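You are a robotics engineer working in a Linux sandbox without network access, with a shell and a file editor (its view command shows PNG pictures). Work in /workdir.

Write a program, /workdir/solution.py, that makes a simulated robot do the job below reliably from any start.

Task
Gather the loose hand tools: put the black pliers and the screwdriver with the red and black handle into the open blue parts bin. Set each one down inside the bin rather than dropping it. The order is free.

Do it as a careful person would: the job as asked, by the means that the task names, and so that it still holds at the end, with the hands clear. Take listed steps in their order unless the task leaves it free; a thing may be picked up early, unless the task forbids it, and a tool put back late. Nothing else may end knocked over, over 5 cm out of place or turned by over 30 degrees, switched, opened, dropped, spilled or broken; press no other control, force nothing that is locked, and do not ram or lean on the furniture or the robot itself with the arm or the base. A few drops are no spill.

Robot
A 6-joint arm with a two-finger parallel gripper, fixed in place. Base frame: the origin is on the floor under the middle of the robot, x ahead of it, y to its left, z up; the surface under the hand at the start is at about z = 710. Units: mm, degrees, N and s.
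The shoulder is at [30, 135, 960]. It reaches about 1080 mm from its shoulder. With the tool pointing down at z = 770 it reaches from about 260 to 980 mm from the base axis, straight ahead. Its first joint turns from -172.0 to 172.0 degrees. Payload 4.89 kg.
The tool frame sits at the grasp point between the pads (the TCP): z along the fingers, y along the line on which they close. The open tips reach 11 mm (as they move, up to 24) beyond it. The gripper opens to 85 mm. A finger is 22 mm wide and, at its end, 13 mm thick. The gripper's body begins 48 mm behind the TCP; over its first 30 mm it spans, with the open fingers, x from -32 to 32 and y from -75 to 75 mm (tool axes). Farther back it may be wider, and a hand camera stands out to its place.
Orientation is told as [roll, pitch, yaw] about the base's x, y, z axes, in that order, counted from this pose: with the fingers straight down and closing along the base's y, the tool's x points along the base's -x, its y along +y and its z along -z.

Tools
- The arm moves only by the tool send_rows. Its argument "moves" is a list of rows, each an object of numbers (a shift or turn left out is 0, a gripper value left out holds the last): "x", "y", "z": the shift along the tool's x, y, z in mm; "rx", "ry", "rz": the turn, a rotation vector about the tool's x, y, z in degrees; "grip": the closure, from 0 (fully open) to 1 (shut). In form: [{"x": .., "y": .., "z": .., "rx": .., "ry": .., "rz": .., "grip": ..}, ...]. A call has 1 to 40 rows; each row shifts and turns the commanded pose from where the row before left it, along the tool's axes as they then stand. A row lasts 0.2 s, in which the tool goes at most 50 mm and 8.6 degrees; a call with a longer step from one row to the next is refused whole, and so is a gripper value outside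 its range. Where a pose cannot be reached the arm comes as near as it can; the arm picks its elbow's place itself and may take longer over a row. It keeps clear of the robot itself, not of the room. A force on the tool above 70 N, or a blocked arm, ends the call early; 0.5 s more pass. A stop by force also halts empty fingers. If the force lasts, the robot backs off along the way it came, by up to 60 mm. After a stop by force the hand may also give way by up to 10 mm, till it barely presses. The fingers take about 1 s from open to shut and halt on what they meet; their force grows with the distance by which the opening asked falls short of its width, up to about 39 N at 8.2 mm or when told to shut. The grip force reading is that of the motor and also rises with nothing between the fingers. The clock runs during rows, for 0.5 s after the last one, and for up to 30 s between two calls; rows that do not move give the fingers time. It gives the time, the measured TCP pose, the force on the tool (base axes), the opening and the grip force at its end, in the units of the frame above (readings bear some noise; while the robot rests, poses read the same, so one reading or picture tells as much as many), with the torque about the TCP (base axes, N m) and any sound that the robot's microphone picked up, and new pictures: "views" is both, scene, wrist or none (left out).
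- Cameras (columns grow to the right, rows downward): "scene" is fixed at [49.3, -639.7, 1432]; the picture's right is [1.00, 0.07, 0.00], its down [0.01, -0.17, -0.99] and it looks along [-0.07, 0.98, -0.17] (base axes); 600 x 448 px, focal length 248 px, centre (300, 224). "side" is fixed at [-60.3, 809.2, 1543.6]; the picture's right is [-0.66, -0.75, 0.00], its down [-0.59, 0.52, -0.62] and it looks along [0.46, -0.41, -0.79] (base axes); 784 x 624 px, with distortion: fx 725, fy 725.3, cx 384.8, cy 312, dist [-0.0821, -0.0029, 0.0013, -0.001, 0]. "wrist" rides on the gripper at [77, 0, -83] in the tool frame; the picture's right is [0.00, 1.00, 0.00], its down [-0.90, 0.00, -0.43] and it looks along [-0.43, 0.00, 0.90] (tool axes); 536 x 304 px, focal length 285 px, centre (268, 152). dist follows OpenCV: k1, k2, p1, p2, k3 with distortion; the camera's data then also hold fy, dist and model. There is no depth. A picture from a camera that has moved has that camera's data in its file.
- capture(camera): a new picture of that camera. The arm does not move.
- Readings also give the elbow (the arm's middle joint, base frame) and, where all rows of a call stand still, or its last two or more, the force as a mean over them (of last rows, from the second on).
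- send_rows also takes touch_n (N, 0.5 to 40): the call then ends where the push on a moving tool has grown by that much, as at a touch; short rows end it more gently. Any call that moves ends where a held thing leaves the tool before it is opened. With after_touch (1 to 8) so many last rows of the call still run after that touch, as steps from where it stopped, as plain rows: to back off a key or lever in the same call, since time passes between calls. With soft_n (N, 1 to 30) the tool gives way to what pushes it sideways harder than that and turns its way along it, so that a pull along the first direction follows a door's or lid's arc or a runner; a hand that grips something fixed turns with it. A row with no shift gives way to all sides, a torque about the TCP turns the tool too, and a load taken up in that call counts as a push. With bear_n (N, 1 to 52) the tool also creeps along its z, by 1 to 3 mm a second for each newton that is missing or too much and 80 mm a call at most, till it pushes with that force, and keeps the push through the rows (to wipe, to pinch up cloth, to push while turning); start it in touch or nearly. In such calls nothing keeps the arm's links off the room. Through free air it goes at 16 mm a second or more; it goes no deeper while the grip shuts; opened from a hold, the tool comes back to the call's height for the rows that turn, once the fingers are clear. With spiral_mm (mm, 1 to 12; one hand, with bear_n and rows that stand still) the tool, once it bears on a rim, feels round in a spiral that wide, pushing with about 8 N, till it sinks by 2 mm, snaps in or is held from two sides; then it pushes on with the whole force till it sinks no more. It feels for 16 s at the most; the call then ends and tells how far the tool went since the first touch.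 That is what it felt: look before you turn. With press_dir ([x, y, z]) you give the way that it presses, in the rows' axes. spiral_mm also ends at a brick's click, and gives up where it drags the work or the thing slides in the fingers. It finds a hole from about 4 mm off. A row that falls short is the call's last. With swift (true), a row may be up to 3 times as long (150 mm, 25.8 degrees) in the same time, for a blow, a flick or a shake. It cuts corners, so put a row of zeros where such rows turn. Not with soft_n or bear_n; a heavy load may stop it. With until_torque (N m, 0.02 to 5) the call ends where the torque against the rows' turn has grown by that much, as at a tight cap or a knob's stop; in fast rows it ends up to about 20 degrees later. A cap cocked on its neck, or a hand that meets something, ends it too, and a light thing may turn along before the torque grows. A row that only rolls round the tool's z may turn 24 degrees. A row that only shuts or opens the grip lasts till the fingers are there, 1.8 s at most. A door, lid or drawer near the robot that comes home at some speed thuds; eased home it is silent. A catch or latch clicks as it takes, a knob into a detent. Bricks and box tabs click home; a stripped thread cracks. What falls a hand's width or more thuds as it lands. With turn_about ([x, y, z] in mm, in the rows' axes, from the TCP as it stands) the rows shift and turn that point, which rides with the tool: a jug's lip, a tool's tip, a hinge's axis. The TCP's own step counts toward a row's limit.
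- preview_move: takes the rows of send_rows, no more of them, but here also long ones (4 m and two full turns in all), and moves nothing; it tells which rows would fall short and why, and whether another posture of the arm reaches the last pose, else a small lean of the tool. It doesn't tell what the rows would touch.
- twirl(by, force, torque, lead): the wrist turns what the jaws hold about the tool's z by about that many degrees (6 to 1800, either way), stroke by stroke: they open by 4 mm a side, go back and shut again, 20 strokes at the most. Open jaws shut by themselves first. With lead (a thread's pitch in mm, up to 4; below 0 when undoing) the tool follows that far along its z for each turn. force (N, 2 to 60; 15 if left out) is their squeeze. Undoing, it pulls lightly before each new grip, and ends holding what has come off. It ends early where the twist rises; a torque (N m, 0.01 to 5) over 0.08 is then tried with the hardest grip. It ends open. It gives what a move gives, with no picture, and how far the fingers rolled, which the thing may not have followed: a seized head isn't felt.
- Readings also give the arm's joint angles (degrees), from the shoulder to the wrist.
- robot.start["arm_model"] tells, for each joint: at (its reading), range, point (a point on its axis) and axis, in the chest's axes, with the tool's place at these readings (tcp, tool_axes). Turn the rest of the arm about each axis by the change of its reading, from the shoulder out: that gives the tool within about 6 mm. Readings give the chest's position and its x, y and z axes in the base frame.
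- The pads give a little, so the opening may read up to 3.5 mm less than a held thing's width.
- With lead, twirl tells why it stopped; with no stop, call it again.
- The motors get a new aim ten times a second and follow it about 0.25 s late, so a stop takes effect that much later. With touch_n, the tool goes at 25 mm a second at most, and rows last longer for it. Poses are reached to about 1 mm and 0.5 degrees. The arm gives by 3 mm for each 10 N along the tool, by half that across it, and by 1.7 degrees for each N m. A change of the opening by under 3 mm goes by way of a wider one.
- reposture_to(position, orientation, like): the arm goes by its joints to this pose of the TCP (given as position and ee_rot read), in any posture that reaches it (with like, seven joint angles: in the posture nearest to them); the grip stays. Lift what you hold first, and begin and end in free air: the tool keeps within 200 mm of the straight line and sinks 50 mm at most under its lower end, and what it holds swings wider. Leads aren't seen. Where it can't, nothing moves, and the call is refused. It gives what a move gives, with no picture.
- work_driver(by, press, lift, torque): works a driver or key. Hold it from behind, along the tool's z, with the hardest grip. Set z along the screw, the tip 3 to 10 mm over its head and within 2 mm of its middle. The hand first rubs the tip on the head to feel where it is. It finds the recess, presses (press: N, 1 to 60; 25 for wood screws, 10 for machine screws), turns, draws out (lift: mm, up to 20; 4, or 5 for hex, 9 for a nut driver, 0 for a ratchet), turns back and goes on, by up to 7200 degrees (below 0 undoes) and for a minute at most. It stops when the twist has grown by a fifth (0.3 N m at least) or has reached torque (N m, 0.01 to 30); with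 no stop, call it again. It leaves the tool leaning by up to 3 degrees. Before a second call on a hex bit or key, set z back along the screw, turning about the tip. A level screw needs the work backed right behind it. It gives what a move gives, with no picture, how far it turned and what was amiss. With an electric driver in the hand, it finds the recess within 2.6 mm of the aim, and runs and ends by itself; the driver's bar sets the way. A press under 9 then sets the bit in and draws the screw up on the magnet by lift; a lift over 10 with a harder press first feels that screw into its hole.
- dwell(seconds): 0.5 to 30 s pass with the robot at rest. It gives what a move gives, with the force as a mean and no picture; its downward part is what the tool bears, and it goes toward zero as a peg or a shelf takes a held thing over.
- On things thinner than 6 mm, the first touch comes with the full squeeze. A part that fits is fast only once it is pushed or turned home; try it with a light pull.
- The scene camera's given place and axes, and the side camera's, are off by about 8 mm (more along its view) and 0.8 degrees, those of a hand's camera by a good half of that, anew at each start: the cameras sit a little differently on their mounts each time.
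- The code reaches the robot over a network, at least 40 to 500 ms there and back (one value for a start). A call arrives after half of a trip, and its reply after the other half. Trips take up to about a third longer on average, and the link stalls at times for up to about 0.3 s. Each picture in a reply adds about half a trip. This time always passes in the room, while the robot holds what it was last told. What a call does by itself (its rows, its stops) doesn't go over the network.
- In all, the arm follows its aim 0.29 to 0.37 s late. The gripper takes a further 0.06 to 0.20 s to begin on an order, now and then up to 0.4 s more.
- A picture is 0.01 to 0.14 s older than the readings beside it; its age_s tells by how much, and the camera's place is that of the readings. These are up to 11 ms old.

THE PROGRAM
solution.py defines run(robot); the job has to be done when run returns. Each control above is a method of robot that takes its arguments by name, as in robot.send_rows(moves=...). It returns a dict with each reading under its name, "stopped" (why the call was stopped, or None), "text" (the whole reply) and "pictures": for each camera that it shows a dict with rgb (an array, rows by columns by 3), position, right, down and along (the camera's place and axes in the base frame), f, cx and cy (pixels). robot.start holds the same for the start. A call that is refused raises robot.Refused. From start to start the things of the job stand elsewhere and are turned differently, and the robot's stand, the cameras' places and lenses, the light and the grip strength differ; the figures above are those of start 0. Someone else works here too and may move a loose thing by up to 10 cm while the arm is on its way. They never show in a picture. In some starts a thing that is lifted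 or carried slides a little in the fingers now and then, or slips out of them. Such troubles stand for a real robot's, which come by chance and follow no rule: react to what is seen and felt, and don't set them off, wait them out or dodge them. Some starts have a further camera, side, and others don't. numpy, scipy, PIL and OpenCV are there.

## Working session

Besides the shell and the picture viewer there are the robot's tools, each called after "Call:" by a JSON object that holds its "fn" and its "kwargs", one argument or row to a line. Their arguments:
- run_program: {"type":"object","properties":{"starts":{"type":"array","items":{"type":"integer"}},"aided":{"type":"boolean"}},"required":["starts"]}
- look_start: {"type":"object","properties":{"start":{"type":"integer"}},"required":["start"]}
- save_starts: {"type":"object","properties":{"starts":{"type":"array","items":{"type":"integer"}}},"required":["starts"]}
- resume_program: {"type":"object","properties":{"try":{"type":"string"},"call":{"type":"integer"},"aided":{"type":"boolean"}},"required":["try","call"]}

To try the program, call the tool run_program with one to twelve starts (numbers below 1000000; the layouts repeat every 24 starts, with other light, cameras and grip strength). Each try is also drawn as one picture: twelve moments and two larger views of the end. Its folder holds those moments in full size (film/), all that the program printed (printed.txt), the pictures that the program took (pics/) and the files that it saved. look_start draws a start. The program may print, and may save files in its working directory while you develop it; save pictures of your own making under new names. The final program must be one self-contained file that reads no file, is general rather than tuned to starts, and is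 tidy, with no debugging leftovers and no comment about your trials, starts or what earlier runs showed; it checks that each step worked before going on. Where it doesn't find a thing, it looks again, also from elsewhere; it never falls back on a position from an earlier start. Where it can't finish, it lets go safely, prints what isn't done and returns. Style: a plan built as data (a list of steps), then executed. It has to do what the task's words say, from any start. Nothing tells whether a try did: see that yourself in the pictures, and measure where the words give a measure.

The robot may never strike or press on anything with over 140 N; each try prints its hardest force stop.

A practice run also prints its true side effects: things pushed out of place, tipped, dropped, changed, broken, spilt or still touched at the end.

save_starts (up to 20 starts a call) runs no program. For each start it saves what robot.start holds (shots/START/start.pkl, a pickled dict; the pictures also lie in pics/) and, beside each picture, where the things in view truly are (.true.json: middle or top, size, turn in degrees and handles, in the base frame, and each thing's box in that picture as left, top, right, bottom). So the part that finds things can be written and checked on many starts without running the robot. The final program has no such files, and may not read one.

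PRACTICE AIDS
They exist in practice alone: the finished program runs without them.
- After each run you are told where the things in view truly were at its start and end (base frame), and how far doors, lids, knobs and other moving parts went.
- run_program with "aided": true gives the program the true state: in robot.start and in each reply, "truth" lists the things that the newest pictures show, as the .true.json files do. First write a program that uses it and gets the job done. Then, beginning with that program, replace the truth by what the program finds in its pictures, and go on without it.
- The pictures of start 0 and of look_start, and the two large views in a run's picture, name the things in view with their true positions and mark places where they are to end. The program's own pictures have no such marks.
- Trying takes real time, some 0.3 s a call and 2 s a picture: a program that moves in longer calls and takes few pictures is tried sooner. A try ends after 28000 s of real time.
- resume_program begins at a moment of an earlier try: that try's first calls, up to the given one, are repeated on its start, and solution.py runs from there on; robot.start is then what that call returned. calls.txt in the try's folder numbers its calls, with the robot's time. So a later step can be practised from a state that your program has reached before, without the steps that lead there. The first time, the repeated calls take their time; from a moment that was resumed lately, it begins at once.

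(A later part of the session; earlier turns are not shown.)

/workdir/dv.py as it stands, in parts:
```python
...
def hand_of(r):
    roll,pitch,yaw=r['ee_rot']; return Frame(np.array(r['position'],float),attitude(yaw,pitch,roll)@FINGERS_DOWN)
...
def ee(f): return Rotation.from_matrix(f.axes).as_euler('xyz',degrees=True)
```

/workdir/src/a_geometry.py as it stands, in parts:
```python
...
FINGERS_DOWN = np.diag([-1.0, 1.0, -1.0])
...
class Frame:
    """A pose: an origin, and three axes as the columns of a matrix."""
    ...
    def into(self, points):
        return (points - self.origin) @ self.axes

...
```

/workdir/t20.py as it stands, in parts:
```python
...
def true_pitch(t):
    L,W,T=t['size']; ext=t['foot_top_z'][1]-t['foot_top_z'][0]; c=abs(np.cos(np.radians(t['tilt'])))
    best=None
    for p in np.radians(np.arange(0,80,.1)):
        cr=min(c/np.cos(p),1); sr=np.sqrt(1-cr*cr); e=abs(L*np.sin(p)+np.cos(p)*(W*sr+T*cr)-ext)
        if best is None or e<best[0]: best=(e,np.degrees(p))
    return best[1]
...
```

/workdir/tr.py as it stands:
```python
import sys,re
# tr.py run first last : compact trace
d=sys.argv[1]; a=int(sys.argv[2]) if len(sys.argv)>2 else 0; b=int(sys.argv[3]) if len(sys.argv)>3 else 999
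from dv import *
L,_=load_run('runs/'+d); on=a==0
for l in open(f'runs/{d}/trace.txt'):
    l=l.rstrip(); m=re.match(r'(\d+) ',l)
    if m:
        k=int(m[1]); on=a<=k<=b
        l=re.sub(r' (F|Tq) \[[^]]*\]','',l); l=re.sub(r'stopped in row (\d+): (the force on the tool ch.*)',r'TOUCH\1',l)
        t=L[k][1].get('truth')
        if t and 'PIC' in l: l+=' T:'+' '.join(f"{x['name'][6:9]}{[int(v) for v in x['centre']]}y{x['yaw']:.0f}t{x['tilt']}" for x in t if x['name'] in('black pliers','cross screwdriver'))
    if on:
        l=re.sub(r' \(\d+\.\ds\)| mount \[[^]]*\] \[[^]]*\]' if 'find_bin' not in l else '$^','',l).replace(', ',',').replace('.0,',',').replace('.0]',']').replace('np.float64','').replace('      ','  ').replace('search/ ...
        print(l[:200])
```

Call:
{"fn": "run_program", "kwargs": {
  "starts": [106,107,108,109,110,111],
  "aided": true
}}

```text
start 106: the program ran to its end; ended at 186 s after 41 calls; force stops 0; side effects: none; picture: runs/030_start106/film.png
truly, at the start (base frame, mm): black pliers middle [606.0, 676.0, 717.0], turned -120.0 degrees; parts bin top [251.0, 814.0, 714.0], turned -141.0 degrees; cross screwdriver middle [450.0, 715.0, 725.0], turned -123.0 degrees; marker pen middle [127.0, 552.0, 719.0], turned -45.0 degrees
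truly, at the end (base frame, mm): black pliers middle [260.0, 838.0, 721.0], turned -71.0 degrees; parts bin top [251.0, 814.0, 714.0], turned -141.0 degrees; cross screwdriver middle [450.0, 715.0, 725.0], turned -123.0 degrees; parts bin middle [251.0, 814.0, 772.0], turned -141.0 degrees; pliers handle middle [280.0, 837.0, 721.0], turned to 0.1 degrees (shut 0.0, open 30.0); marker pen middle [127.0, 552.0, 719.0], turned -45.0 degrees
truly, parts that move: black laptop lid turns from 0 (shut) to 105 (open) degrees: 107 at the start, 107 to 107 on the way, 107 at the end; pliers handle turns from 0 (shut) to 30 (open) degrees: -0 at the start, -0 to 1.2 on the way, 0.1 at the end; orange box lid turns from 0 (shut) to 120 (open) degrees: 2 at the start, 2 to 2 on the way, 2 at the end; space bar slides from 0 (shut) to 2 (open) mm: -0 at the start, -0 to -0 on the way, -0 at the end
PITCH 30
Trying to put the screwdriver into the bin: the hand has no way to take it.
Trying to put the screwdriver into the bin: the hand has no way to take it.
Trying to put the screwdriver into the bin: the hand has no way to take it.
Trying to put the screwdriver into the bin: the hand has no way to take it.
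Trying to put the screwdriver into the bin: the hand has no way to take it.
Trying to put the screwdriver into the bin: the hand has no way to take it.
Trying to put the screwdriver into the bin: the hand has no way to take it.
Trying to put the screwdriver into the bin: the hand has no way to take it.
Done: pliers set down in the bin.
Not done: screwdriver not in the bin.

start 107: the program ran to its end; ended at 236 s after 50 calls; force stops 0; side effects: none; picture: runs/030_start107/film.png
truly, at the start (base frame, mm): black pliers middle [606.0, 605.0, 717.0], turned -120.0 degrees; parts bin top [185.0, 725.0, 714.0], turned 75.0 degrees; cross screwdriver middle [280.0, 403.0, 725.0], turned -165.0 degrees; marker pen middle [127.0, 481.0, 719.0], turned -45.0 degrees; parts bin middle [185.0, 725.0, 772.0], turned 75.0 degrees
truly, at the end (base frame, mm): black pliers middle [192.0, 703.0, 721.0], turned 146.0 degrees; parts bin top [185.0, 725.0, 714.0], turned 76.0 degrees; cross screwdriver middle [196.0, 747.0, 729.0], turned 151.0 degrees; parts bin middle [185.0, 725.0, 772.0], turned 76.0 degrees; pliers handle middle [176.0, 692.0, 721.0], turned to -0.0 degrees (shut 0.0, open 30.0); marker pen middle [127.0, 481.0, 719.0], turned -45.0 degrees
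truly, parts that move: pliers handle turns from 0 (shut) to 30 (open) degrees: -0 at the start, -0 to 0.4 on the way, -0 at the end; black laptop lid turns from 0 (shut) to 105 (open) degrees: 107 at the start, 107 to 107 on the way, 107 at the end; space bar slides from 0 (shut) to 2 (open) mm: -0 at the start, -0 to -0 on the way, -0 at the end; orange box lid turns from 0 (shut) to 120 (open) degrees: 2 at the start, 2 to 2 on the way, 2 at the end
PITCH 20
Done: pliers set down in the bin.
Done: screwdriver set down in the bin.

start 108: the program ran to its end; ended at 239 s after 53 calls; force stops 0; side effects: none; picture: runs/030_start108/film.png
truly, at the start (base frame, mm): black pliers middle [677.0, 676.0, 717.0], turned -120.0 degrees; parts bin top [434.0, 724.0, 714.0], turned -121.0 degrees; cross screwdriver middle [468.0, 345.0, 725.0], turned 74.0 degrees; marker pen middle [198.0, 552.0, 719.0], turned -45.0 degrees; parts bin middle [434.0, 724.0, 772.0], turned -121.0 degrees
truly, at the end (base frame, mm): black pliers middle [434.0, 764.0, 721.0], turned -45.0 degrees; parts bin top [442.0, 740.0, 714.0], turned -115.0 degrees; cross screwdriver middle [422.0, 711.0, 729.0], turned -43.0 degrees; parts bin middle [442.0, 740.0, 772.0], turned -115.0 degrees; pliers handle middle [453.0, 772.0, 721.0], turned to 0.0 degrees (shut 0.0, open 30.0); marker pen middle [198.0, 552.0, 719.0], turned -45.0 degrees; cut cable tie middle [719.0, 822.0, 711.0]
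truly, parts that move: pliers handle turns from 0 (shut) to 30 (open) degrees: -0 at the start, -0 to 0.1 on the way, 0 at the end; space bar slides from 0 (shut) to 2 (open) mm: -0 at the start, -0 to -0 on the way, -0 at the end; black laptop lid turns from 0 (shut) to 105 (open) degrees: 107 at the start, 107 to 107 on the way, 107 at the end; orange box lid turns from 0 (shut) to 120 (open) degrees: 2 at the start, 2 to 2 on the way, 2 at the end
PITCH 20
Done: pliers set down in the bin.
Done: screwdriver set down in the bin.

start 109: the program ran to its end; ended at 259 s after 55 calls; force stops 0; side effects: none; picture: runs/030_start109/film.png
truly, at the start (base frame, mm): black pliers middle [606.0, 676.0, 717.0], turned -120.0 degrees; parts bin top [275.0, 862.0, 714.0], turned -174.0 degrees; cross screwdriver middle [318.0, 420.0, 725.0], turned -3.0 degrees; space bar middle [678.0, 447.0, 731.0], slid to -0.0 (shut 0.0, open 2.0); black laptop middle [718.0, 431.0, 720.0], turned -60.0 degrees; laptop power button middle [864.0, 353.0, 731.0], slid to -0.0 (shut 0.0, open 2.0); black wire middle [789.0, -49.0, 712.0]
truly, at the end (base frame, mm): black pliers middle [257.0, 851.0, 721.0], turned 99.0 degrees; parts bin top [275.0, 862.0, 714.0], turned -174.0 degrees; cross screwdriver middle [304.0, 865.0, 729.0], turned 88.0 degrees; parts bin middle [275.0, 862.0, 772.0], turned -174.0 degrees; pliers handle middle [238.0, 855.0, 721.0], turned to 0.0 degrees (shut 0.0, open 30.0); marker pen middle [127.0, 552.0, 719.0], turned -45.0 degrees
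truly, parts that move: space bar slides from 0 (shut) to 2 (open) mm: -0 at the start, -0 to -0 on the way, -0 at the end; laptop power button slides from 0 (shut) to 2 (open) mm: -0 at the start, -0 to -0 on the way, -0 at the end; orange box lid turns from 0 (shut) to 120 (open) degrees: 2 at the start, 2 to 2 on the way, 2 at the end; pliers handle turns from 0 (shut) to 30 (open) degrees: -0 at the start, -0 to 0.2 on the way, 0 at the end; black laptop lid turns from 0 (shut) to 105 (open) degrees: 107 at the start, 107 to 107 on the way, 107 at the end
PITCH 20
Done: pliers set down in the bin.
Done: screwdriver set down in the bin.

start 110: the program ran to its end; ended at 618 s after 107 calls; force stops 0; side effects: parts bin was pushed out of place; picture: runs/030_start110/film.png
truly, at the start (base frame, mm): black pliers middle [642.0, 641.0, 717.0], turned -120.0 degrees; parts bin top [303.0, 732.0, 714.0], turned -16.0 degrees; cross screwdriver middle [408.0, 474.0, 725.0], turned 6.0 degrees; marker pen middle [163.0, 516.0, 719.0], turned -45.0 degrees; parts bin middle [303.0, 732.0, 772.0], turned -16.0 degrees
truly, at the end (base frame, mm): black pliers middle [486.0, 700.0, 721.0], turned -79.0 degrees; parts bin top [473.0, 689.0, 714.0], turned -8.0 degrees; cross screwdriver middle [444.0, 688.0, 722.0], turned 86.0 degrees; parts bin middle [473.0, 689.0, 772.0], turned -8.0 degrees; pliers handle middle [506.0, 697.0, 721.0], turned to -0.0 degrees (shut 0.0, open 30.0); cut cable tie middle [684.0, 786.0, 711.0]; cut cable tie middle [699.0, 782.0, 711.0]; orange box lid middle [695.0, 916.0, 766.0], turned to 2.0 degrees (shut 0.0, open 120.0); blue circuit board middle [686.0, 598.0, 714.0], turned 31.0 degrees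; laptop charging plug middle [698.0, 581.0, 722.0], turned 117.0 degrees; laptop charging cord middle [729.0, 672.0, 716.0]; orange box middle [700.0, 919.0, 736.0], turned -59.0 degrees
truly, parts that move: pliers handle turns from 0 (shut) to 30 (open) degrees: -0 at the start, -0 to 1.1 on the way, -0 at the end; orange box lid turns from 0 (shut) to 120 (open) degrees: 2 at the start, 2 to 2 on the way, 2 at the end; black laptop lid turns from 0 (shut) to 105 (open) degrees: 107 at the start, 107 to 107 on the way, 107 at the end; space bar slides from 0 (shut) to 2 (open) mm: -0 at the start, -0 to -0 on the way, -0 at the end
PITCH 30
Trying to put the screwdriver into the bin: it slipped out of the fingers.
Done: pliers set down in the bin.
Done: screwdriver set down in the bin.

start 111: the program ran to its end; ended at 226 s after 50 calls; force stops 0; side effects: none; picture: runs/030_start111/film.png
truly, at the start (base frame, mm): black pliers middle [642.0, 641.0, 717.0], turned -120.0 degrees; parts bin top [240.0, 776.0, 714.0], turned -73.0 degrees; cross screwdriver middle [314.0, 433.0, 725.0], turned 79.0 degrees; space bar middle [714.0, 411.0, 731.0], slid to -0.0 (shut 0.0, open 2.0); marker pen middle [163.0, 516.0, 719.0], turned -45.0 degrees
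truly, at the end (base frame, mm): black pliers middle [220.0, 816.0, 721.0], turned 3.0 degrees; parts bin top [236.0, 799.0, 714.0], turned -66.0 degrees; cross screwdriver middle [236.0, 768.0, 729.0], turned 2.0 degrees; parts bin middle [236.0, 799.0, 772.0], turned -66.0 degrees; pliers handle middle [226.0, 835.0, 721.0], turned to 0.6 degrees (shut 0.0, open 30.0); marker pen middle [163.0, 516.0, 719.0], turned -45.0 degrees
truly, parts that move: space bar slides from 0 (shut) to 2 (open) mm: -0 at the start, -0 to -0 on the way, -0 at the end; pliers handle turns from 0 (shut) to 30 (open) degrees: -0 at the start, -0 to 0.8 on the way, 0.6 at the end; black laptop lid turns from 0 (shut) to 105 (open) degrees: 107 at the start, 107 to 107 on the way, 107 at the end; orange box lid turns from 0 (shut) to 120 (open) degrees: 2 at the start, 2 to 2 on the way, 2 at the end
PITCH 30
Done: pliers set down in the bin.
Done: screwdriver set down in the bin.
```

```bash
cd /workdir && for s in 107 108 109 111 110; do echo == $s; python tr.py 030_start$s 28 | grep -E "set_down|best_place|RECOVER|pick_up|fit_bin" | grep -v "find_bin/look" | sed -e 's/err \[[^]]*\] //' -e 's/T:pli[^ ]* //' | cut -c1-150 | tail -n 70; done
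```

```text
== 107
28 set_down/let_go/rise 139.6 [185.7,719.7,1011.6] [1.1,-1.6,-39] gap 19.7 0.1 j 109.1
  fit_bin [182.8,724.9,710.6] [0,0,-13.7] sup 0.97 ov 0.97
  fit_bin [182.8,724.9,710.6] [0,0,-13.7] sup 0.97 ov 0.97
  fit_bin [181.3,726.7,710.6] [0,0,-13.7] sup 0.96 ov 0.97
  fit_bin [184.6,726.1,710.6] [0,0,-13.8] sup 1.00 ov 0.96
  fit_bin [178.9,727.5,710.6] [0,0,-13.8] sup 0.50 ov 0.97
40 pick_up/pick_up/set_gap 187.9 [332,417.5,739.4] [0.1,20.1,14.9] gap 33.3 41.0 j 21.3
41 pick_up/pick_up 191.5 [331.5,417.5,888.1] [0.1,20,14.9] gap 33.3 40.9 j 21.3 PIC scr[279,404,874]y-165t3
  best_placement tool [5,23,19.5] [-10,0,170] hand [52.1,11.6,33.2] [10,0,-10] cost 1.0
42 set_down/line_up/carry 200.4 [238.1,725,888] [10,0,-23.7] gap 33.3 41.5 j 89.6 PIC scr[198,749,856]y153t21
  fit_bin [184.1,724.3,710.6] [0,0,-14.3] sup 0.89 ov 0.99
  best_placement tool [5,23,19.5] [-10,0,170] hand [52.1,11.6,33.2] [10,0,-10] cost 1.0
43 set_down/line_up 207.6 [237.6,723.5,888.3] [10,-0.1,-24.2] gap 33.3 40.9 j 90.1
44 set_down/lower/feel_down 214.5 [237.4,720.6,752.6] [10,0.2,-24.3] gap 32.7 40.3 j 90.0
45 set_down/lower/feel_down 217.2 [238.1,721,742.7] [10,0.2,-24.3] gap 32.5 41.2 j 90.0  TOUCH10
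46 set_down/rests_in_bin/view 218.6 [238.1,721,742.7] [10,0.2,-24.2] gap 32.5 40.3 j 89.9 PIC scr[196,747,729]y151t2
47 set_down/let_go/set_gap 220.7 [238.3,722,742.9] [9.9,-0.3,-24.2] gap 40.0 0.1 j 90.0
48 set_down/let_go/rise 224.3 [236.7,721.2,1011.1] [9.9,-0.3,-24.2] gap 40.0 0.1 j 90.1
  fit_bin [182.9,725,710.6] [0,0,-13.7] sup 0.95 ov 0.97
  fit_bin [182.9,725,710.6] [0,0,-13.7] sup 0.95 ov 0.97
  fit_bin [183.2,724.9,710.6] [0,0,-13.8] sup 0.97 ov 0.96
  fit_bin [183.2,724.9,710.6] [0,0,-13.8] sup 0.97 ov 0.96
== 108
28 set_down/line_up 134.1 [431.8,730.6,885.9] [1,-1.5,125.1] gap 13.4 25.6 j -72.0
29 set_down/lower/feel_down 141.0 [431.6,730.9,747.2] [1,-1.5,125.1] gap 13.4 25.7 j -71.9
30 set_down/lower/feel_down 143.2 [431,730.8,739.2] [1,-1.4,125.1] gap 13.4 25.7 j -71.9  TOUCH8
31 set_down/rests_in_bin/view 144.4 [431.1,730.9,739.3] [1,-1.5,125.1] gap 13.4 25.9 j -71.9 PIC scr[468,345,725]y74t0
32 set_down/let_go/set_gap 145.9 [431.1,730.9,739.4] [1,-1.5,125.1] gap 20.5 0.1 j -71.9
33 set_down/let_go/rise 149.2 [430.6,729.4,1007.9] [1,-1.5,125.1] gap 20.5 0.1 j -71.9
  fit_bin [434.1,723.8,708.2] [0,0,149.3] sup 0.99 ov 0.96
  fit_bin [434.1,723.8,708.2] [0,0,149.3] sup 0.99 ov 0.96
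  fit_bin [433.4,724.4,708.2] [0,0,149.3] sup 0.91 ov 0.93
43 pick_up/pick_up/set_gap 189.5 [452.5,293.4,738.9] [-0.2,20.3,-106.9] gap 33.5 26.0 j 120.1
44 pick_up/pick_up 192.9 [451.5,293,886.5] [-0.2,20.2,-106.9] gap 33.5 25.6 j 120.1 PIC scr[467,345,873]y73t0
  best_placement tool [2,27,19.9] [-15,0,170] hand [48.5,16,34.3] [15,0,-10] cost 1.9
45 set_down/line_up/carry 206.7 [383.9,736.5,887.9] [15.1,0.6,138.8] gap 31.7 25.3 j -82.7 PIC scr[416,699,866]y-45t12
  fit_bin [439.2,735.8,708.2] [0,0,153.1] sup 0.85 ov 0.98
  best_placement tool [4,29,19.8] [-15,0,165] hand [49.4,14,34.2] [15,0,-15] cost 1.8
46 set_down/line_up 213.9 [388.9,745.2,886.7] [15.3,0.5,137.6] gap 31.7 26.0 j -81.6
47 set_down/lower/feel_down 220.7 [390.4,746.2,748.2] [15.1,-0.1,138.2] gap 32.0 25.4 j -82.5
48 set_down/lower/feel_down 222.7 [390,746.6,742.6] [15,-0.2,138] gap 32.0 26.5 j -82.3  TOUCH8
49 set_down/rests_in_bin/view 223.9 [390,746.6,742.6] [15,-0.2,138] gap 32.0 25.2 j -82.3 PIC scr[423,711,734]y-43t5
50 set_down/let_go/set_gap 225.3 [389.9,746.6,742.9] [15,-0.2,138] gap 38.9 0.0 j -82.3
51 set_down/let_go/rise 228.7 [378.5,723.7,1010] [15,-0.2,138] gap 39.2 0.1 j -82.5
  fit_bin [441.6,740,708.2] [0,0,154.8] sup 0.98 ov 0.96
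  fit_bin [441.6,740,708.2] [0,0,154.8] sup 0.98 ov 0.96
  fit_bin [441.7,740.2,708.2] [0,0,154.7] sup 0.99 ov 0.96
  fit_bin [441.7,740.2,708.2] [0,0,154.7] sup 0.99 ov 0.96
== 109
28 set_down/rests_in_bin/view 141.8 [266.5,866.5,741.5] [-4.3,0.4,-84.8] gap 13.0 40.6 j 151.5 PIC scr[318,420,725]y-3t0
29 set_down/let_go/set_gap 143.6 [266.5,866.5,741.5] [-4.3,0.4,-84.8] gap 19.8 0.0 j 151.5
30 set_down/let_go/rise 147.4 [258.3,831.8,1009.8] [-4.3,0.4,-84.8] gap 19.8 0.0 j 151.1
  fit_bin [275.3,860.8,709.9] [0,0,96.2] sup 0.99 ov 0.97
  fit_bin [275.3,860.8,709.9] [0,0,96.2] sup 0.99 ov 0.97
  fit_bin [274.6,859.9,709.9] [0,0,96.2] sup 0.96 ov 0.94
43 pick_up/pick_up/set_gap 202.4 [265.6,424,738.7] [0,19.9,176.6] gap 33.4 40.9 j -121.6
44 pick_up/pick_up 205.9 [265.1,423.9,887.1] [0.2,20.3,176.6] gap 33.4 40.9 j -121.4 PIC scr[318,420,874]y-4t0
  best_placement tool [3,-21,20.8] [-15,0,0] hand [-44.5,-17.9,34.3] [15,0,180] cost 2.8
45 set_down/line_up/carry 219.6 [295.6,817.4,887.8] [15,0.3,-83.6] gap 33.4 40.7 j 151.3
46 set_down/line_up/carry 220.9 [295.6,817.3,887.8] [15,0.3,-83.6] gap 33.4 41.1 j 151.3 PIC scr[299,863,859]y90t25
  fit_bin [275.4,859.9,709.9] [0,0,95.5] sup 1.00 ov 0.96
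  best_placement tool [3,-21,20.8] [-15,0,0] hand [-44.5,-17.9,34.3] [15,0,180] cost 2.8
47 set_down/line_up 227.2 [296.7,816.8,887.7] [15,0.2,-84.1] gap 33.4 40.8 j 151.8
48 set_down/lower/feel_down 234.2 [297.4,818.1,752.4] [15,0.6,-84.1] gap 33.4 40.8 j 151.8
49 set_down/lower/feel_down 236.9 [297.8,817.4,743] [15,0.3,-84.1] gap 33.4 40.6 j 151.8  TOUCH10
50 set_down/rests_in_bin/view 238.3 [297.8,817.4,743] [15,0.2,-84.1] gap 33.4 41.3 j 151.7 PIC scr[301,866,730]y91t11
51 set_down/let_go/set_gap 240.4 [297.8,817.4,743.1] [15,0.2,-84.6] gap 40.6 0.1 j 152.2
52 set_down/let_go/rise 243.9 [296.7,816.9,1009.4] [15,0.2,-84.6] gap 40.6 0.0 j 152.3
  fit_bin [275.4,861.1,709.9] [0,0,96.2] sup 1.00 ov 0.98
  fit_bin [275.4,861.1,709.9] [0,0,96.2] sup 1.00 ov 0.98
  fit_bin [275.3,861.1,709.9] [0,0,96.2] sup 1.00 ov 0.98
  fit_bin [275.3,861.1,709.9] [0,0,96.2] sup 1.00 ov 0.98
== 111
  fit_bin [240.2,776.7,710.3] [0,0,-163] sup 0.99 ov 0.97
  fit_bin [240.2,776.7,710.3] [0,0,-163] sup 0.99 ov 0.97
  fit_bin [239.1,776.5,710.3] [0,0,-163.1] sup 0.98 ov 0.99
  fit_bin [239.8,775.9,710.3] [0,0,-162.9] sup 1.00 ov 0.96
  fit_bin [239.8,775.9,710.3] [0,0,-162.9] sup 0.00 ov 0.95
39 pick_up/pick_up/set_gap 175.9 [306.2,374.6,742.9] [-9.8,30.1,-102.3] gap 34.5 21.4 j 124.0
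40 pick_up/pick_up 179.1 [305.7,373.8,888] [-9.8,30,-102.3] gap 34.5 21.7 j 123.9 PIC scr[313,432,871]y79t1
  best_placement tool [4,18,19.5] [-5,0,170] hand [51.8,8.3,36.9] [5,0,-10] cost 0.5
41 set_down/line_up/carry 193.1 [212.6,725.3,935.9] [2.1,0.7,165.6] gap 34.5 21.6 j -97.5
42 set_down/line_up/carry 195.3 [194.9,752.6,888] [4.9,0,-173.4] gap 34.5 21.8 j -116.1 PIC scr[243,751,861]y1t14
  fit_bin [231,797,710.3] [0,0,-156.5] sup 0.96 ov 0.96
  best_placement tool [7,22,19.5] [-5,0,165] hand [53.8,8.2,36.9] [5,0,-15] cost 0.5
43 set_down/line_up 201.9 [187,768.7,888.7] [5,0.1,-171.9] gap 34.5 22.1 j -116.6
44 set_down/lower/feel_down 208.5 [186.8,768.2,755.2] [4.9,0.1,-171.9] gap 34.1 21.6 j -116.6
45 set_down/lower/feel_down 211.2 [186.3,767.7,746.4] [4.8,-0.1,-171.9] gap 33.8 21.7 j -116.6  TOUCH10
46 set_down/rests_in_bin/view 212.5 [186.3,767.7,746.4] [4.9,-0.1,-171.9] gap 33.8 21.6 j -116.6 PIC scr[236,768,729]y2t0
47 set_down/let_go/set_gap 214.4 [186.3,767.7,746.4] [4.9,-0.1,-171.9] gap 40.9 0.1 j -116.6
48 set_down/let_go/rise 217.8 [186.5,767,1009.5] [4.8,-0.1,-171.9] gap 40.9 0.0 j -116.7
  fit_bin [235.8,799.6,710.3] [0,0,-156.5] sup 0.97 ov 0.96
  fit_bin [235.8,799.6,710.3] [0,0,-156.5] sup 0.97 ov 0.96
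  fit_bin [235.9,799.5,710.3] [0,0,-156.5] sup 1.00 ov 0.96
  fit_bin [235.9,799.5,710.3] [0,0,-156.5] sup 1.00 ov 0.96
== 110
  fit_bin [303.5,732.5,709.5] [0,0,-106] sup 0.98 ov 0.95
  fit_bin [303.5,732.5,709.5] [0,0,-106] sup 0.98 ov 0.95
  fit_bin [302.4,732,709.5] [0,0,-106] sup 0.97 ov 0.98
  fit_bin [302.1,732.2,709.5] [0,0,-106.1] sup 1.00 ov 0.97
  fit_bin [303.5,732.7,709.5] [0,0,-105.8] sup 0.96 ov 0.95
39 pick_up/pick_up/set_gap 175.6 [352.7,469.9,738.9] [0,30.5,-174.3] gap 33.6 30.3 j -136.3
40 pick_up/pick_up 179.1 [350.9,469.6,888.2] [-0.1,30.5,-174.3] gap 33.6 30.0 j -136.2 PIC scr[407,474,874]y5t0
  best_placement tool [4,-22,19.5] [15,0,180] hand [51.1,-17.3,35] [-15,0,-0] cost 1.6
41 set_down/line_up/carry 193.1 [286.4,662.9,932.4] [-7.6,6.6,-72.2] gap 32.4 29.8 j 128.2
42 set_down/line_up/carry 195.8 [272.1,687.5,888.5] [-15,0.1,-105.3] gap 31.7 30.2 j 161.9 PIC scr[274,730,849]y82t40
  fit_bin [303.2,732.8,709.5] [0,0,-106.1] sup 0.95 ov 0.99
  best_placement tool [4,-23,19.5] [15,0,180] hand [51.1,-18.3,35] [-15,0,-0] cost 1.6
43 set_down/line_up 201.6 [271,688.8,888.3] [-15,0,-105.8] gap 31.7 30.2 j 162.6
44 set_down/lower/feel_down 206.0 [271.5,687.8,813.8] [-14.9,0,-105.8] gap 31.7 30.0 j 162.5  TOUCH17
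  fit_bin [303.1,732.3,709.5] [0,0,-106] sup 0.99 ov 0.93
  best_placement tool [4,-23,19.5] [15,0,180] hand [51.1,-18.3,35] [-15,0,-0] cost 1.6
49 set_down/line_up/carry 244.9 [272.3,687.6,890.3] [-14.9,0.3,-106] gap 31.7 29.7 j 162.6 PIC scr[270,723,844]y87t48
  fit_bin [304.3,730.4,709.5] [0,0,-105.9] sup 0.09 ov 0.73
  fit_bin [347,719.1,709.5] [0,0,-107.4] sup 0.99 ov 0.95
  best_placement tool [4,-23,19.5] [15,0,180] hand [51.1,-18.3,35] [-15,0,-0] cost 1.6
54 set_down/line_up/carry 281.8 [314.7,675.1,891.6] [-15.4,0.3,-107.1] gap 31.7 29.7 j 160.1 PIC scr[311,708,843]y88t52
  fit_bin [347.4,720.3,709.5] [0,0,-107.1] sup 0.04 ov 0.72
  fit_bin [389.1,707.3,709.5] [0,0,-105.8] sup 0.98 ov 0.95
  best_placement tool [4,-23,19.5] [15,0,180] hand [51.1,-18.3,35] [-15,0,-0] cost 1.6
59 set_down/line_up/carry 318.4 [359.2,663.4,892.8] [-15.3,0.6,-105.4] gap 31.7 30.0 j 154.9 PIC scr[353,693,843]y91t54
  fit_bin [375.9,710.3,709.5] [0,0,-103.4] sup 0.19 ov 0.57
  fit_bin [431.5,697.1,709.5] [0,0,-103] sup 1.00 ov 0.94
  best_placement tool [4,-23,19.5] [15,0,180] hand [51.1,-18.3,35] [-15,0,-0] cost 1.6
65 set_down/line_up/carry 356.0 [402.6,651.4,893.7] [-15.6,0.2,-102.8] gap 31.7 30.4 j 149.1 PIC scr[394,677,842]y96t58
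  fit_bin [434,696.9,709.5] [0,0,-101.7] sup 0.21 ov 0.74
  fit_bin [471.7,689.1,709.5] [0,0,-98.1] sup 0.98 ov 0.94
  best_placement tool [4,-23,19.5] [15,0,180] hand [51.1,-18.3,35] [-15,0,-0] cost 1.6
70 set_down/line_up/carry 396.8 [447.6,641.5,887] [-15,0.2,-97.9] gap 30.9 29.9 j 141.6 PIC scr[434,646,832]y113t72
  fit_bin [471.7,689.1,709.5] [0,0,-99.2] sup 0.90 ov 0.93
  best_placement tool [4,-23,19.5] [15,0,180] hand [51.1,-18.3,35] [-15,0,-0] cost 1.6
71 set_down/line_up 404.8 [446.4,642,887.6] [-15,0.2,-98.9] gap 30.9 29.9 j 142.6
72 set_down/lower/feel_down 407.0 [445.5,642.2,864.2] [-15.1,0.3,-98.9] gap 30.9 30.2 j 142.6  TOUCH7
  fit_bin [471.8,689.2,709.5] [0,0,-98.1] sup 0.98 ov 0.92
  best_placement tool [4,-28,19.5] [15,0,-175] hand [50.5,-19.2,35] [-15,0,5] cost 1.5
77 set_down/line_up/carry 446.9 [445.6,641.9,887] [-14.9,0.3,-92.8] gap 27.8 29.8 j 136.8 PIC scr[434,643,838]y113t68
  fit_bin [472.1,689.1,709.5] [0,0,-99.3] sup 0.95 ov 0.91
  best_placement tool [4,-28,19.5] [15,0,-175] hand [50.5,-19.2,35] [-15,0,5] cost 1.5
78 set_down/line_up 454.8 [445.6,642.9,887.1] [-14.8,0.3,-94.3] gap 27.8 30.1 j 138.3
79 set_down/lower/feel_down 457.2 [446.1,642.1,858.8] [-14.8,0.3,-94.3] gap 27.8 29.9 j 138.3  TOUCH8
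RECOVER <run_path>.Slip: it slipped out of the fingers
  fit_bin [472.6,689,709.5] [0,0,-98.1] sup 0.93 ov 0.86
  fit_bin [472.6,689,709.5] [0,0,-98.1] sup 0.93 ov 0.86
95 pick_up/pick_up/set_gap 550.1 [500,697.6,820.2] [-2.3,41,-159.4] gap 33.9 29.9 j -154.0
96 pick_up/pick_up 552.4 [501.4,697.1,886.8] [-2.3,41,-159.4] gap 33.9 29.7 j -154.0 PIC scr[477,686,844]y-157t128
  best_placement tool [4,-20,22.4] [15,0,180] hand [51.4,-17.6,34.5] [15,1.2,-179.9] cost 4.4
97 set_down/line_up/carry 565.3 [447.8,640.9,887.7] [15.1,1.5,81.9] gap 33.9 29.6 j -37.8 PIC scr[448,689,873]y84t132
  fit_bin [472.1,689.1,709.5] [0,0,-98.1] sup 1.00 ov 0.97
  best_placement tool [4,-21,22.7] [15,0,180] hand [52,-17.8,34.5] [15,1,-179.9] cost 4.7
98 set_down/line_up 573.0 [446.3,640.7,887.5] [15.2,1.1,81.9] gap 33.9 30.0 j -38.0
99 set_down/lower/feel_down 579.9 [447.7,640,751.4] [15.2,1.1,81.9] gap 33.9 29.9 j -38.0
100 set_down/lower/feel_down 582.5 [448.2,639.7,742.9] [15.2,1.1,81.9] gap 33.9 29.9 j -38.1  TOUCH9
101 set_down/rests_in_bin/view 583.8 [448.2,639.7,742.9] [15.2,1.1,81.9] gap 33.9 30.3 j -38.1 PIC scr[449,688,728]y84t132
102 set_down/let_go/set_gap 585.8 [448,639.7,743.2] [15.2,1,81.9] gap 40.8 0.1 j -38.1
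103 set_down/let_go/rise 589.4 [448.7,641.5,1008.8] [15.2,1.1,81.9] gap 41.3 0.1 j -38.0
  fit_bin [472.6,688.8,709.5] [0,0,-98.1] sup 0.99 ov 0.97
  fit_bin [472.6,688.8,709.5] [0,0,-98.1] sup 0.99 ov 0.97
  fit_bin [471.7,689.1,709.5] [0,0,-98.1] sup 0.98 ov 0.95
  fit_bin [472.8,689,709.5] [0,0,-98.1] sup 1.00 ov 0.96
```

```bash
cd /workdir && cat dv.py t19.py t20.py; ls -la runs/*/log.pkl | awk '{print $5,$9}' | tail -50; nproc; df -h /workdir | tail -1
```

```text
import os; os.environ["OMP_NUM_THREADS"]=os.environ["OPENBLAS_NUM_THREADS"]="1"
import pickle,glob,sys,json,time,os
import numpy as np, cv2
from mont import mont
for f in sorted(glob.glob('/workdir/src/[a-y]_*.py')): exec(compile(open(f).read(),f,'exec'))
def hand_of(r):
    roll,pitch,yaw=r['ee_rot']; return Frame(np.array(r['position'],float),attitude(yaw,pitch,roll)@FINGERS_DOWN)
def view_of(r,mount=IDENTITY): return View(r['pictures']['wrist'],mount,hand_of(r),r['finger_gap'])
def truth(r,name):
    for t in r.get('truth',[]):
        if name in t['name']: return t
def true_pose(r,tool):
    t=truth(r,tool.name)
    if t is None: return None
    c=np.array(t['centre'],float)
    if tool is PLIERS:
        y=t['yaw']+180; return ToolPose(tool,Frame(c-6.3*heading(y+90),attitude(y)))
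    return ToolPose(tool,Frame(c,attitude(t['yaw'])))
def true_bin(r):
    t=next((t for t in r.get('truth',[]) if 'bin' in t['name'] and 'top' in t),None)
    if t is None: return None
    return Frame(np.array(t['top'],float)-4*UP,attitude(t['yaw']-90))
def show(r,v,poses=(),bins=(),s=2):
    a=(255*(r['pictures']['wrist']['rgb']/255.)**.6).astype(np.uint8)
    a[v.open==0,1]+=25
    a=cv2.resize(a,None,fx=s,fy=s,interpolation=cv2.INTER_CUBIC)
    def dots(P,c):
        for u in v.project(P): cv2.circle(a,tuple(np.round(u*s+(s-1)/2).astype(int).tolist()),1,c,-1)
    for b in bins: dots(b.out(RIM_POINTS),(255,255,0))
    for p in poses:
        dots(p.outline(v.camera.origin)[0],(0,255,0))
    return a
np.set_printoptions(precision=1,suppress=True,linewidth=200)
def load_run(d):
    L=pickle.load(open(d+'/log.pkl','rb')); m=L[0][1].get('mount'); return L,(Frame(*m) if m else IDENTITY)
def ee(f): return Rotation.from_matrix(f.axes).as_euler('xyz',degrees=True)
# collect in-hand pictures with truth
from dv import *
import re
out=[]
for d in sorted(glob.glob('runs/0[012]*')):
    if not os.path.exists(d+'/log.pkl') or d<'runs/009': continue
    L,m=load_run(d)
    for k,(tag,r) in enumerate(L):
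        if not r.get('pictures') or not r.get('truth') or not 8<r['finger_gap']<52 or r['finger_force']<10: continue
        h=hand_of(r)
        for tool in TOOLS:
            t=truth(r,'cross screwdriver' if tool is SCREWDRIVER else 'black pliers')
            if t is None or np.linalg.norm(np.array(t['centre'])-h.origin)>75: continue
            fits=[]
            for n,x in r.get('dbg',[]):
                if n=='fit_tool' and x.startswith(tool.name):
                    a=re.findall(r'\[[^]]*\]',x); fits.append((float(re.search(r'sup (\S+)',x)[1]),Frame(np.array(eval(a[0])),attitude(*eval(a[1])[::-1]))))
            out.append(dict(run=d[5:],k=k,tag=tag,tool=tool.name,t=t,r={q:r[q] for q in('pictures','position','ee_rot','finger_gap')},m=(m.origin,m.axes),fits=[(s,f.origin,f.axes) for s,f in fits]))
pickle.dump(out,open('held.pkl','wb')); print(len(out))
for name in ('screwdriver','pliers'):
  rows=[]
  for o in out:
    if o['tool']!=name or not o['fits']: continue
    s,c,a=max(o['fits'],key=lambda f:f[0]); t=o['t']; h=hand_of(o['r'])
    fp=np.degrees(np.arcsin(-a[2,0])); rel=ee(Frame(np.zeros(3),FINGERS_DOWN)*h.inverse()*Frame(c,a))
    rows.append((abs(abs(fp)-t['tilt']),o['run'],o['k'],o['tag'][-18:],round(s,2),'fit',round(fp,1),'true',t['tilt'],'rel',rel.round(),(c-t['centre']).round(),t.get('foot_top_z')))
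  rows.sort(key=lambda r:-r[0]); print(name,len(rows),np.percentile([r[0] for r in rows],[50,90,97]))
  for r in rows[:14]: print(*r[1:])
print(out[0]['t'])
from dv import *
H=pickle.load(open('held.pkl','rb'))
def true_pitch(t):
    L,W,T=t['size']; ext=t['foot_top_z'][1]-t['foot_top_z'][0]; c=abs(np.cos(np.radians(t['tilt'])))
    best=None
    for p in np.radians(np.arange(0,80,.1)):
        cr=min(c/np.cos(p),1); sr=np.sqrt(1-cr*cr); e=abs(L*np.sin(p)+np.cos(p)*(W*sr+T*cr)-ext)
        if best is None or e<best[0]: best=(e,np.degrees(p))
    return best[1]
if __name__=='__main__':
  print([o['t'] for o in H if o['tool']=='screwdriver'][0])
  for name in ('screwdriver','pliers'):
    rows=[]
    for o in H:
        if o['tool']!=name or not o['fits']: continue
        s,c,a=max(o['fits'],key=lambda f:f[0]); t=o['t']; h=hand_of(o['r'])
        fp=np.degrees(np.arcsin(-a[2,0])); rel=ee(Frame(np.zeros(3),FINGERS_DOWN)*h.inverse()*Frame(c,a)); tp=true_pitch(t)
        rows.append((tp-abs(fp),o['run'],o['k'],o['tag'][-18:],round(s,2),'fit',round(fp,1),'true',round(tp,1),'rel',rel.round(),(c-t['centre']).round()))
    rows.sort(key=lambda r:-abs(r[0])); print(name,len(rows),np.percentile([r[0] for r in rows],[3,10,50,90,97]))
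    for r in rows[:14]+rows[14::20]: print(*r[1:])
36999787 runs/016_start74/log.pkl
38063702 runs/016_start76/log.pkl
32667506 runs/016_start77/log.pkl
25579272 runs/016_start78/log.pkl
28155213 runs/016_start79/log.pkl
24764658 runs/016_start81/log.pkl
26076565 runs/017_start82/log.pkl
35007829 runs/017_start83/log.pkl
19120088 runs/017_start84/log.pkl
25055695 runs/017_start85/log.pkl
36061798 runs/018_start84/log.pkl
23614060 runs/018_start86/log.pkl
24051683 runs/018_start87/log.pkl
23116933 runs/019_start86/log.pkl
21598296 runs/019_start87/log.pkl
21610739 runs/019_start88/log.pkl
17665472 runs/019_start89/log.pkl
40513755 runs/020_start91/log.pkl
13318091 runs/021_start86/log.pkl
31527453 runs/022_start86/log.pkl
36574915 runs/022_start91/log.pkl
37962320 runs/022_start92/log.pkl
38574012 runs/023_start86/log.pkl
30119730 runs/023_start91/log.pkl
29531078 runs/023_start92/log.pkl
35531733 runs/023_start93/log.pkl
16042797 runs/024_start100/log.pkl
21443813 runs/024_start101/log.pkl
17025796 runs/024_start102/log.pkl
19976533 runs/024_start103/log.pkl
16535249 runs/024_start104/log.pkl
15063807 runs/024_start105/log.pkl
17024575 runs/024_start106/log.pkl
18501933 runs/024_start107/log.pkl
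22440685 runs/024_start108/log.pkl
18006465 runs/024_start109/log.pkl
33746984 runs/024_start110/log.pkl
17024963 runs/024_start111/log.pkl
18623408 runs/029_start100/log.pkl
22553360 runs/029_start101/log.pkl
20085343 runs/029_start102/log.pkl
18106533 runs/029_start103/log.pkl
19086963 runs/029_start104/log.pkl
18147161 runs/029_start105/log.pkl
17575205 runs/030_start106/log.pkl
17096640 runs/030_start107/log.pkl
18586118 runs/030_start108/log.pkl
18094512 runs/030_start109/log.pkl
34921919 runs/030_start110/log.pkl
17091895 runs/030_start111/log.pkl
2
/dev/vda        252G  4.1G   78G   5% /
```

```bash
cd /workdir && cat mont.py; sed -i "s#runs/0\[012\]\*#runs/0[0123]*#" t19.py && python t19.py | tail -3 | cut -c1-600; cat > t22.py <<'EOF'
from dv import *
from t20 import true_pitch,H
S=[o for o in H if o['tool']=='screwdriver']
print(len(S))
for i,o in enumerate(S):
    h=hand_of(o['r']); t=o['t']
    # direction of the axis from pinch geometry
    d=h.into(np.array(t['centre'],float))
    if o['run']>='029' or abs(d[2]-12)>10: print(i,o['run'],o['k'],o['tag'][-16:],'tp',round(true_pitch(t),1),'c',d.round(),'gap',o['r']['finger_gap'],ee(h*Frame(np.zeros(3),FINGERS_DOWN)).round())
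print(S[-1]['t'])
EOF
python t22.py
```

```text
import pickle,json,cv2,numpy as np,sys
def load(i): return pickle.load(open(f'shots/{i}/start.pkl','rb'))
def mont(ims,cols,name,labels=None):
    h=max(a.shape[0] for a in ims);w=max(a.shape[1] for a in ims)
    rows=(len(ims)+cols-1)//cols
    M=np.zeros((rows*h,cols*w,3),np.uint8)
    for k,a in enumerate(ims):
        a=np.ascontiguousarray(a).copy()
        if labels: cv2.putText(a,str(labels[k]),(4,18),0,0.6,(255,255,0),2)
        M[k//cols*h:k//cols*h+a.shape[0],k%cols*w:k%cols*w+a.shape[1]]=a
    cv2.imwrite(name,M[...,::-1])
if __name__=='__main__':
    for b in range(4):
        ids=list(range(b*6,b*6+6))
        mont([load(i)['pictures']['side']['rgb'] for i in ids],3,f'v/side{b}.png',ids)
    ids=list(range(24))
    mont([load(i)['pictures']['wrist']['rgb'] for i in ids],4,f'v/wrist.png',ids)
    mont([load(i)['pictures']['scene']['rgb'] for i in ids[:12]],4,f'v/scene.png',ids)
    for i in range(40):
        T={}
        for c in ('scene','wrist','side'):
            for t in json.load(open(f'shots/{i}/pics/000_{c}.true.json'))['things']: T[t['name']]=t
        print(i,load(i)['position'],' | '.join(f"{n[:12]} {[int(v) for v in t.get('centre',t.get('top'))]} {[int(v) for v in t.get('size',[])]} {t.get('yaw')}" for n,t in sorted(T.items()) if n!='space bar'))
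029_start102 38 pick_up/pick_up 0.76 fit -1.2 true 15 rel [   1.   10. -173.] [ 1.  8. -1.] [855.0, 882.0]
029_start102 43 /rests_in_bin/view 0.83 fit -1.4 true 15 rel [   0.    9. -173.] [ 2.  8. -0.] [709.0, 739.0]
{'name': 'black pliers', 'centre': [606.0, 675.0, 867.0], 'size': [172.0, 38.0, 14.0], 'yaw': -121.0, 'tilt': 4, 'foot_top_z': [858.0, 875.0]}
324
10 009_start7 53 pick_up tp 0.1 c [46. -1.  2.] gap 33.6 [ -0. -15. 164.]
11 009_start7 54 wn/line_up/carry tp 0.1 c [46. -0.  1.] gap 33.3 [  5. -14.  68.]
12 009_start7 58 ests_in_bin/view tp 2.9 c [46. -0.  1.] gap 33.3 [  5. -11.  68.]
70 012_start64 43 ests_in_bin/view tp 1.7 c [-46.  -2.   2.] gap 33.4 [-5. 12. 50.]
98 013_start50 66 pick_up tp 5.7 c [29. -3. 30.] gap 29.1 [-0. -0. 64.]
99 013_start50 67 up/line_up/carry tp 13.8 c [28. -2. 30.] gap 29.1 [10. -8. 78.]
100 013_start50 70 ests_in_bin/view tp 6.9 c [29. -2. 26.] gap 28.5 [10. -7. 76.]
114 013_start55 85 ests_in_bin/view tp 1.8 c [45.  1. -1.] gap 32.4 [-10. -17. -79.]
135 016_start74 149 pick_up tp 7.1 c [48.  2. 27.] gap 33.1 [-5. -0. 71.]
136 016_start74 150 up/line_up/carry tp 8.6 c [48.  1. 27.] gap 33.1 [ 5. -2. 72.]
137 016_start74 154 ests_in_bin/view tp 7.1 c [48.  1. 26.] gap 32.7 [ 5. -3. 72.]
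148 016_start79 107 pick_up tp 6.3 c [48. -1. 31.] gap 32.1 [  15.    5. -111.]
149 016_start79 108 up/line_up/carry tp 7.4 c [48. -1. 30.] gap 32.1 [  15.    5. -111.]
150 016_start79 112 ests_in_bin/view tp 6.3 c [47. -1. 31.] gap 32.1 [  15.    5. -109.]
161 017_start83 127 pick_up tp 2.4 c [49.  3. 23.] gap 30.9 [ 15.   5. -29.]
162 017_start83 128 up/line_up/carry tp 2.7 c [49.  3. 23.] gap 30.4 [ 15.   5. -23.]
163 017_start83 132 ests_in_bin/view tp 2.1 c [49.  3. 24.] gap 30.4 [ 15.   5. -23.]
175 018_start84 126 pick_up tp 6.2 c [52.  5. -0.] gap 30.4 [  5. -25.   7.]
176 018_start84 127 up/line_up/carry tp 0.8 c [52.  5.  0.] gap 30.4 [ 15. -20. 140.]
177 018_start84 131 ests_in_bin/view tp 0.8 c [52.  4. -1.] gap 30.4 [ 15. -20. 140.]
178 018_start84 147 pick_up tp 2.0 c [47.  2. 37.] gap 31.1 [  5.  10. 136.]
179 018_start84 148 up/line_up/carry tp 1.5 c [46.  2. 38.] gap 31.1 [ 15.  10. 141.]
180 018_start84 152 ests_in_bin/view tp 1.2 c [46.  2. 37.] gap 31.1 [ 15.  10. 141.]
185 018_start86 86 pick_up tp 0.3 c [49.  2. 25.] gap 34.6 [-10.  10. -87.]
186 018_start86 87 up/line_up/carry tp 9.2 c [49.  1. 26.] gap 34.6 [ -20.    0. -100.]
196 019_start86 55 pick_up tp 0.4 c [41. -3.  2.] gap 32.5 [-10. -25. 138.]
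205 019_start88 51 pick_up tp 0.0 c [37. -5. -2.] gap 32.8 [-10. -30. 133.]
207 019_start89 42 pick_up tp 0.2 c [25.  1.  1.] gap 30.7 [  0. -30.  43.]
208 019_start89 43 up/line_up/carry tp 8.3 c [27.  1.  1.] gap 30.7 [ 11. -21. -84.]
214 020_start91 76 pick_up tp 0.3 c [44. -0. 37.] gap 33.6 [ -0.  26. 135.]
222 022_start86 106 pick_up tp 3.3 c [ 43. -10.  -1.] gap 30.6 [-15. -33. 156.]
223 022_start86 125 pick_up tp 6.3 c [43. -0. -0.] gap 32.9 [   0.  -31. -155.]
227 022_start91 98 pick_up tp 0.3 c [44. -0. 36.] gap 32.9 [  0.  26. 134.]
229 022_start91 158 pick_up tp 25.6 c [-31.   2.  24.] gap 32.2 [-14.  24. 103.]
230 022_start91 159 up/line_up/carry tp 2.2 c [-31.   2.  25.] gap 32.2 [ 0.  0. 96.]
231 022_start91 163 ests_in_bin/view tp 2.2 c [-31.   2.  25.] gap 32.2 [ 0. -1. 96.]
239 023_start86 107 pick_up tp 6.3 c [44.  0. -2.] gap 33.2 [  0. -31. 116.]
245 023_start91 78 pick_up tp 0.0 c [44.  0. 36.] gap 33.1 [  0.  25. 135.]
246 023_start91 112 pick_up tp 3.9 c [44. -2. -3.] gap 30.4 [-15. -32. 159.]
253 023_start92 121 pick_up tp 23.9 c [48.  3. 29.] gap 29.5 [   1.   -2. -162.]
254 023_start92 122 up/line_up/carry tp 10.9 c [48.  3. 29.] gap 29.5 [ 15.  10. 157.]
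255 023_start92 126 ests_in_bin/view tp 7.0 c [49.  3. 25.] gap 28.9 [ 15.  10. 157.]
263 029_start100 54 pick_up/pick_up tp 0.0 c [42.  0. -6.] gap 33.4 [  0. -26. 141.]
264 029_start100 55 wn/line_up/carry tp 25.6 c [42. -0. -5.] gap 33.4 [  0.  -0. -62.]
265 029_start100 59 ests_in_bin/view tp 12.2 c [46. -2.  6.] gap 33.3 [  0.  -0. -62.]
266 029_start101 62 pick_up/pick_up tp 0.3 c [-47.  -1.  26.] gap 33.7 [  0. -14.  59.]
267 029_start101 63 wn/line_up/carry tp 13.3 c [-47.  -0.  26.] gap 33.7 [0. 0. 4.]
268 029_start101 67 ests_in_bin/view tp 1.2 c [-48.  -3.  14.] gap 33.7 [ 0. -0.  4.]
269 029_start102 57 pick_up/pick_up tp 0.0 c [41.  1. -4.] gap 33.2 [  0. -25. -23.]
270 029_start102 58 wn/line_up/carry tp 23.4 c [42.  0. -4.] gap 33.2 [  -0.   -0. -174.]
271 029_start102 62 ests_in_bin/view tp 10.2 c [46. -2.  9.] gap 33.2 [  -0.   -0. -174.]
272 029_start103 44 pick_up/pick_up tp 0.0 c [-45.   1.   1.] gap 33.6 [  0.  16. -13.]
273 029_start103 45 wn/line_up/carry tp 15.1 c [-45.   0.   2.] gap 33.6 [-15.  -0.  68.]
274 029_start103 50 ests_in_bin/view tp 10.1 c [-46.   1.   6.] gap 33.6 [-15.   0.  69.]
275 029_start104 55 pick_up/pick_up tp 0.3 c [41. -1. -5.] gap 33.1 [  0. -26. -11.]
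276 029_start104 56 wn/line_up/carry tp 24.7 c [41. -1. -4.] gap 33.1 [  10.   -0. -100.]
277 029_start104 60 ests_in_bin/view tp 10.7 c [45. -3.  8.] gap 33.1 [  10.   -0. -100.]
278 029_start105 53 pick_up/pick_up tp 0.0 c [41. -1. -4.] gap 33.0 [ -0. -26.   4.]
279 029_start105 54 wn/line_up/carry tp 24.0 c [42. -1. -3.] gap 33.0 [   0.   -0. -155.]
280 029_start105 58 ests_in_bin/view tp 9.0 c [46. -2. 10.] gap 33.0 [   0.   -0. -154.]
281 030_start107 41 pick_up/pick_up tp 0.1 c [46.  0. 32.] gap 33.3 [ 0. 20. 15.]
282 030_start107 42 wn/line_up/carry tp 21.3 c [46.  0. 33.] gap 33.3 [ 10.   0. -24.]
283 030_start107 46 ests_in_bin/view tp 1.1 c [49.  4. 15.] gap 32.5 [ 10.   0. -24.]
284 030_start108 44 pick_up/pick_up tp 0.0 c [46. -0. 31.] gap 33.5 [  -0.   20. -107.]
285 030_start108 45 wn/line_up/carry tp 11.0 c [49.  1. 23.] gap 31.7 [ 15.   1. 139.]
286 030_start108 49 ests_in_bin/view tp 2.4 c [48.  2.  9.] gap 32.0 [ 15.  -0. 138.]
287 030_start109 44 pick_up/pick_up tp 0.3 c [45.  1. 31.] gap 33.4 [  0.  20. 177.]
288 030_start109 46 wn/line_up/carry tp 18.8 c [45.  1. 30.] gap 33.4 [ 15.   0. -84.]
289 030_start109 50 ests_in_bin/view tp 2.0 c [48.  4. 15.] gap 33.4 [ 15.   0. -84.]
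290 030_start110 40 pick_up/pick_up tp 0.0 c [41.  1. 41.] gap 33.6 [  -0.   31. -174.]
291 030_start110 42 wn/line_up/carry tp 30.2 c [41.  1. 41.] gap 31.7 [ -15.    0. -105.]
292 030_start110 46 h/look_at/travel tp 17.9 c [39.  0. 43.] gap 31.7 [  0.  17. 142.]
293 030_start110 47 n/look_at/travel tp 22.4 c [35.  0. 47.] gap 31.7 [ 0. 17.  2.]
294 030_start110 48 n/look_at/travel tp 22.4 c [35. -0. 47.] gap 31.7 [ -0.  17. 142.]
295 030_start110 49 wn/line_up/carry tp 39.7 c [33.  0. 48.] gap 31.7 [ -15.    0. -106.]
296 030_start110 51 h/look_at/travel tp 26.2 c [32.  1. 50.] gap 31.7 [  0.  17. 142.]
297 030_start110 52 n/look_at/travel tp 26.7 c [32.  1. 49.] gap 31.7 [ 0. 17. -2.]
298 030_start110 53 n/look_at/travel tp 29.8 c [29.  1. 52.] gap 31.7 [  0.  17. 138.]
299 030_start110 54 wn/line_up/carry tp 43.2 c [30.  0. 51.] gap 31.7 [ -15.    0. -107.]
300 030_start110 56 h/look_at/travel tp 28.3 c [30.  0. 51.] gap 31.7 [ -0.  17. 138.]
301 030_start110 57 n/look_at/travel tp 29.1 c [30.  1. 50.] gap 31.7 [ 0. 17. -5.]
302 030_start110 58 n/look_at/travel tp 32.1 c [27. -0. 53.] gap 31.7 [  0.  17. 135.]
303 030_start110 59 wn/line_up/carry tp 46.3 c [26. -0. 52.] gap 31.7 [ -15.    1. -105.]
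304 030_start110 61 h/look_at/travel tp 30.4 c [26.  0. 52.] gap 31.7 [  0.  18. 135.]
305 030_start110 63 n/look_at/travel tp 31.6 c [27. -0. 52.] gap 31.7 [ 0. 17. -8.]
306 030_start110 64 n/look_at/travel tp 33.7 c [26.  0. 52.] gap 31.7 [  0.  17. 132.]
307 030_start110 65 wn/line_up/carry tp 49.3 c [23.  0. 54.] gap 31.7 [ -16.    0. -103.]
308 030_start110 67 h/look_at/travel tp 45.4 c [14.  0. 57.] gap 31.7 [  0.  17. 132.]
309 030_start110 68 n/look_at/travel tp 48.3 c [11.  0. 57.] gap 31.7 [  0.  17. -91.]
310 030_start110 69 n/look_at/travel tp 51.9 c [ 3.  1. 57.] gap 30.9 [  0.  17. 129.]
311 030_start110 70 wn/line_up/carry tp 63.4 c [ 2.  1. 57.] gap 30.9 [-15.   0. -98.]
312 030_start110 74 h/look_at/travel tp 51.3 c [ 1.  1. 54.] gap 30.4 [ -0.  17. 129.]
313 030_start110 75 n/look_at/travel tp 51.9 c [ 1.  1. 55.] gap 30.4 [  0.  17. -91.]
314 030_start110 76 n/look_at/travel tp 52.1 c [-1.  1. 51.] gap 28.5 [ -0.  17. 129.]
315 030_start110 77 wn/line_up/carry tp 64.6 c [ 0.  1. 50.] gap 27.8 [-15.   0. -93.]
316 030_start110 81 h/look_at/travel tp 46.2 c [-0.  2. 51.] gap 27.0 [ -0.  17. 129.]
317 030_start110 82 n/look_at/travel tp 45.2 c [-0.  2. 51.] gap 27.0 [  0.  17. -91.]
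318 030_start110 96 pick_up/pick_up tp 42.7 c [-48.   2.  15.] gap 33.9 [  -2.   41. -159.]
319 030_start110 97 wn/line_up/carry tp 2.8 c [-48.   3.  15.] gap 33.9 [15.  1. 82.]
320 030_start110 101 ests_in_bin/view tp 2.8 c [-48.   2.  15.] gap 33.9 [15.  1. 82.]
321 030_start111 40 pick_up/pick_up tp 0.4 c [42.  2. 44.] gap 34.5 [ -10.   30. -102.]
322 030_start111 42 wn/line_up/carry tp 11.0 c [48.  5. 28.] gap 34.5 [   5.    0. -173.]
323 030_start111 46 ests_in_bin/view tp 0.0 c [49.  5. 18.] gap 33.8 [   5.   -0. -172.]
{'name': 'cross screwdriver', 'centre': [236.0, 768.0, 729.0], 'size': [204.0, 34.0, 31.0], 'yaw': 2.0, 'tilt': 0, 'foot_top_z': [714.0, 745.0], 'handles': [[179.0, 765.0, 729.0]]}
```

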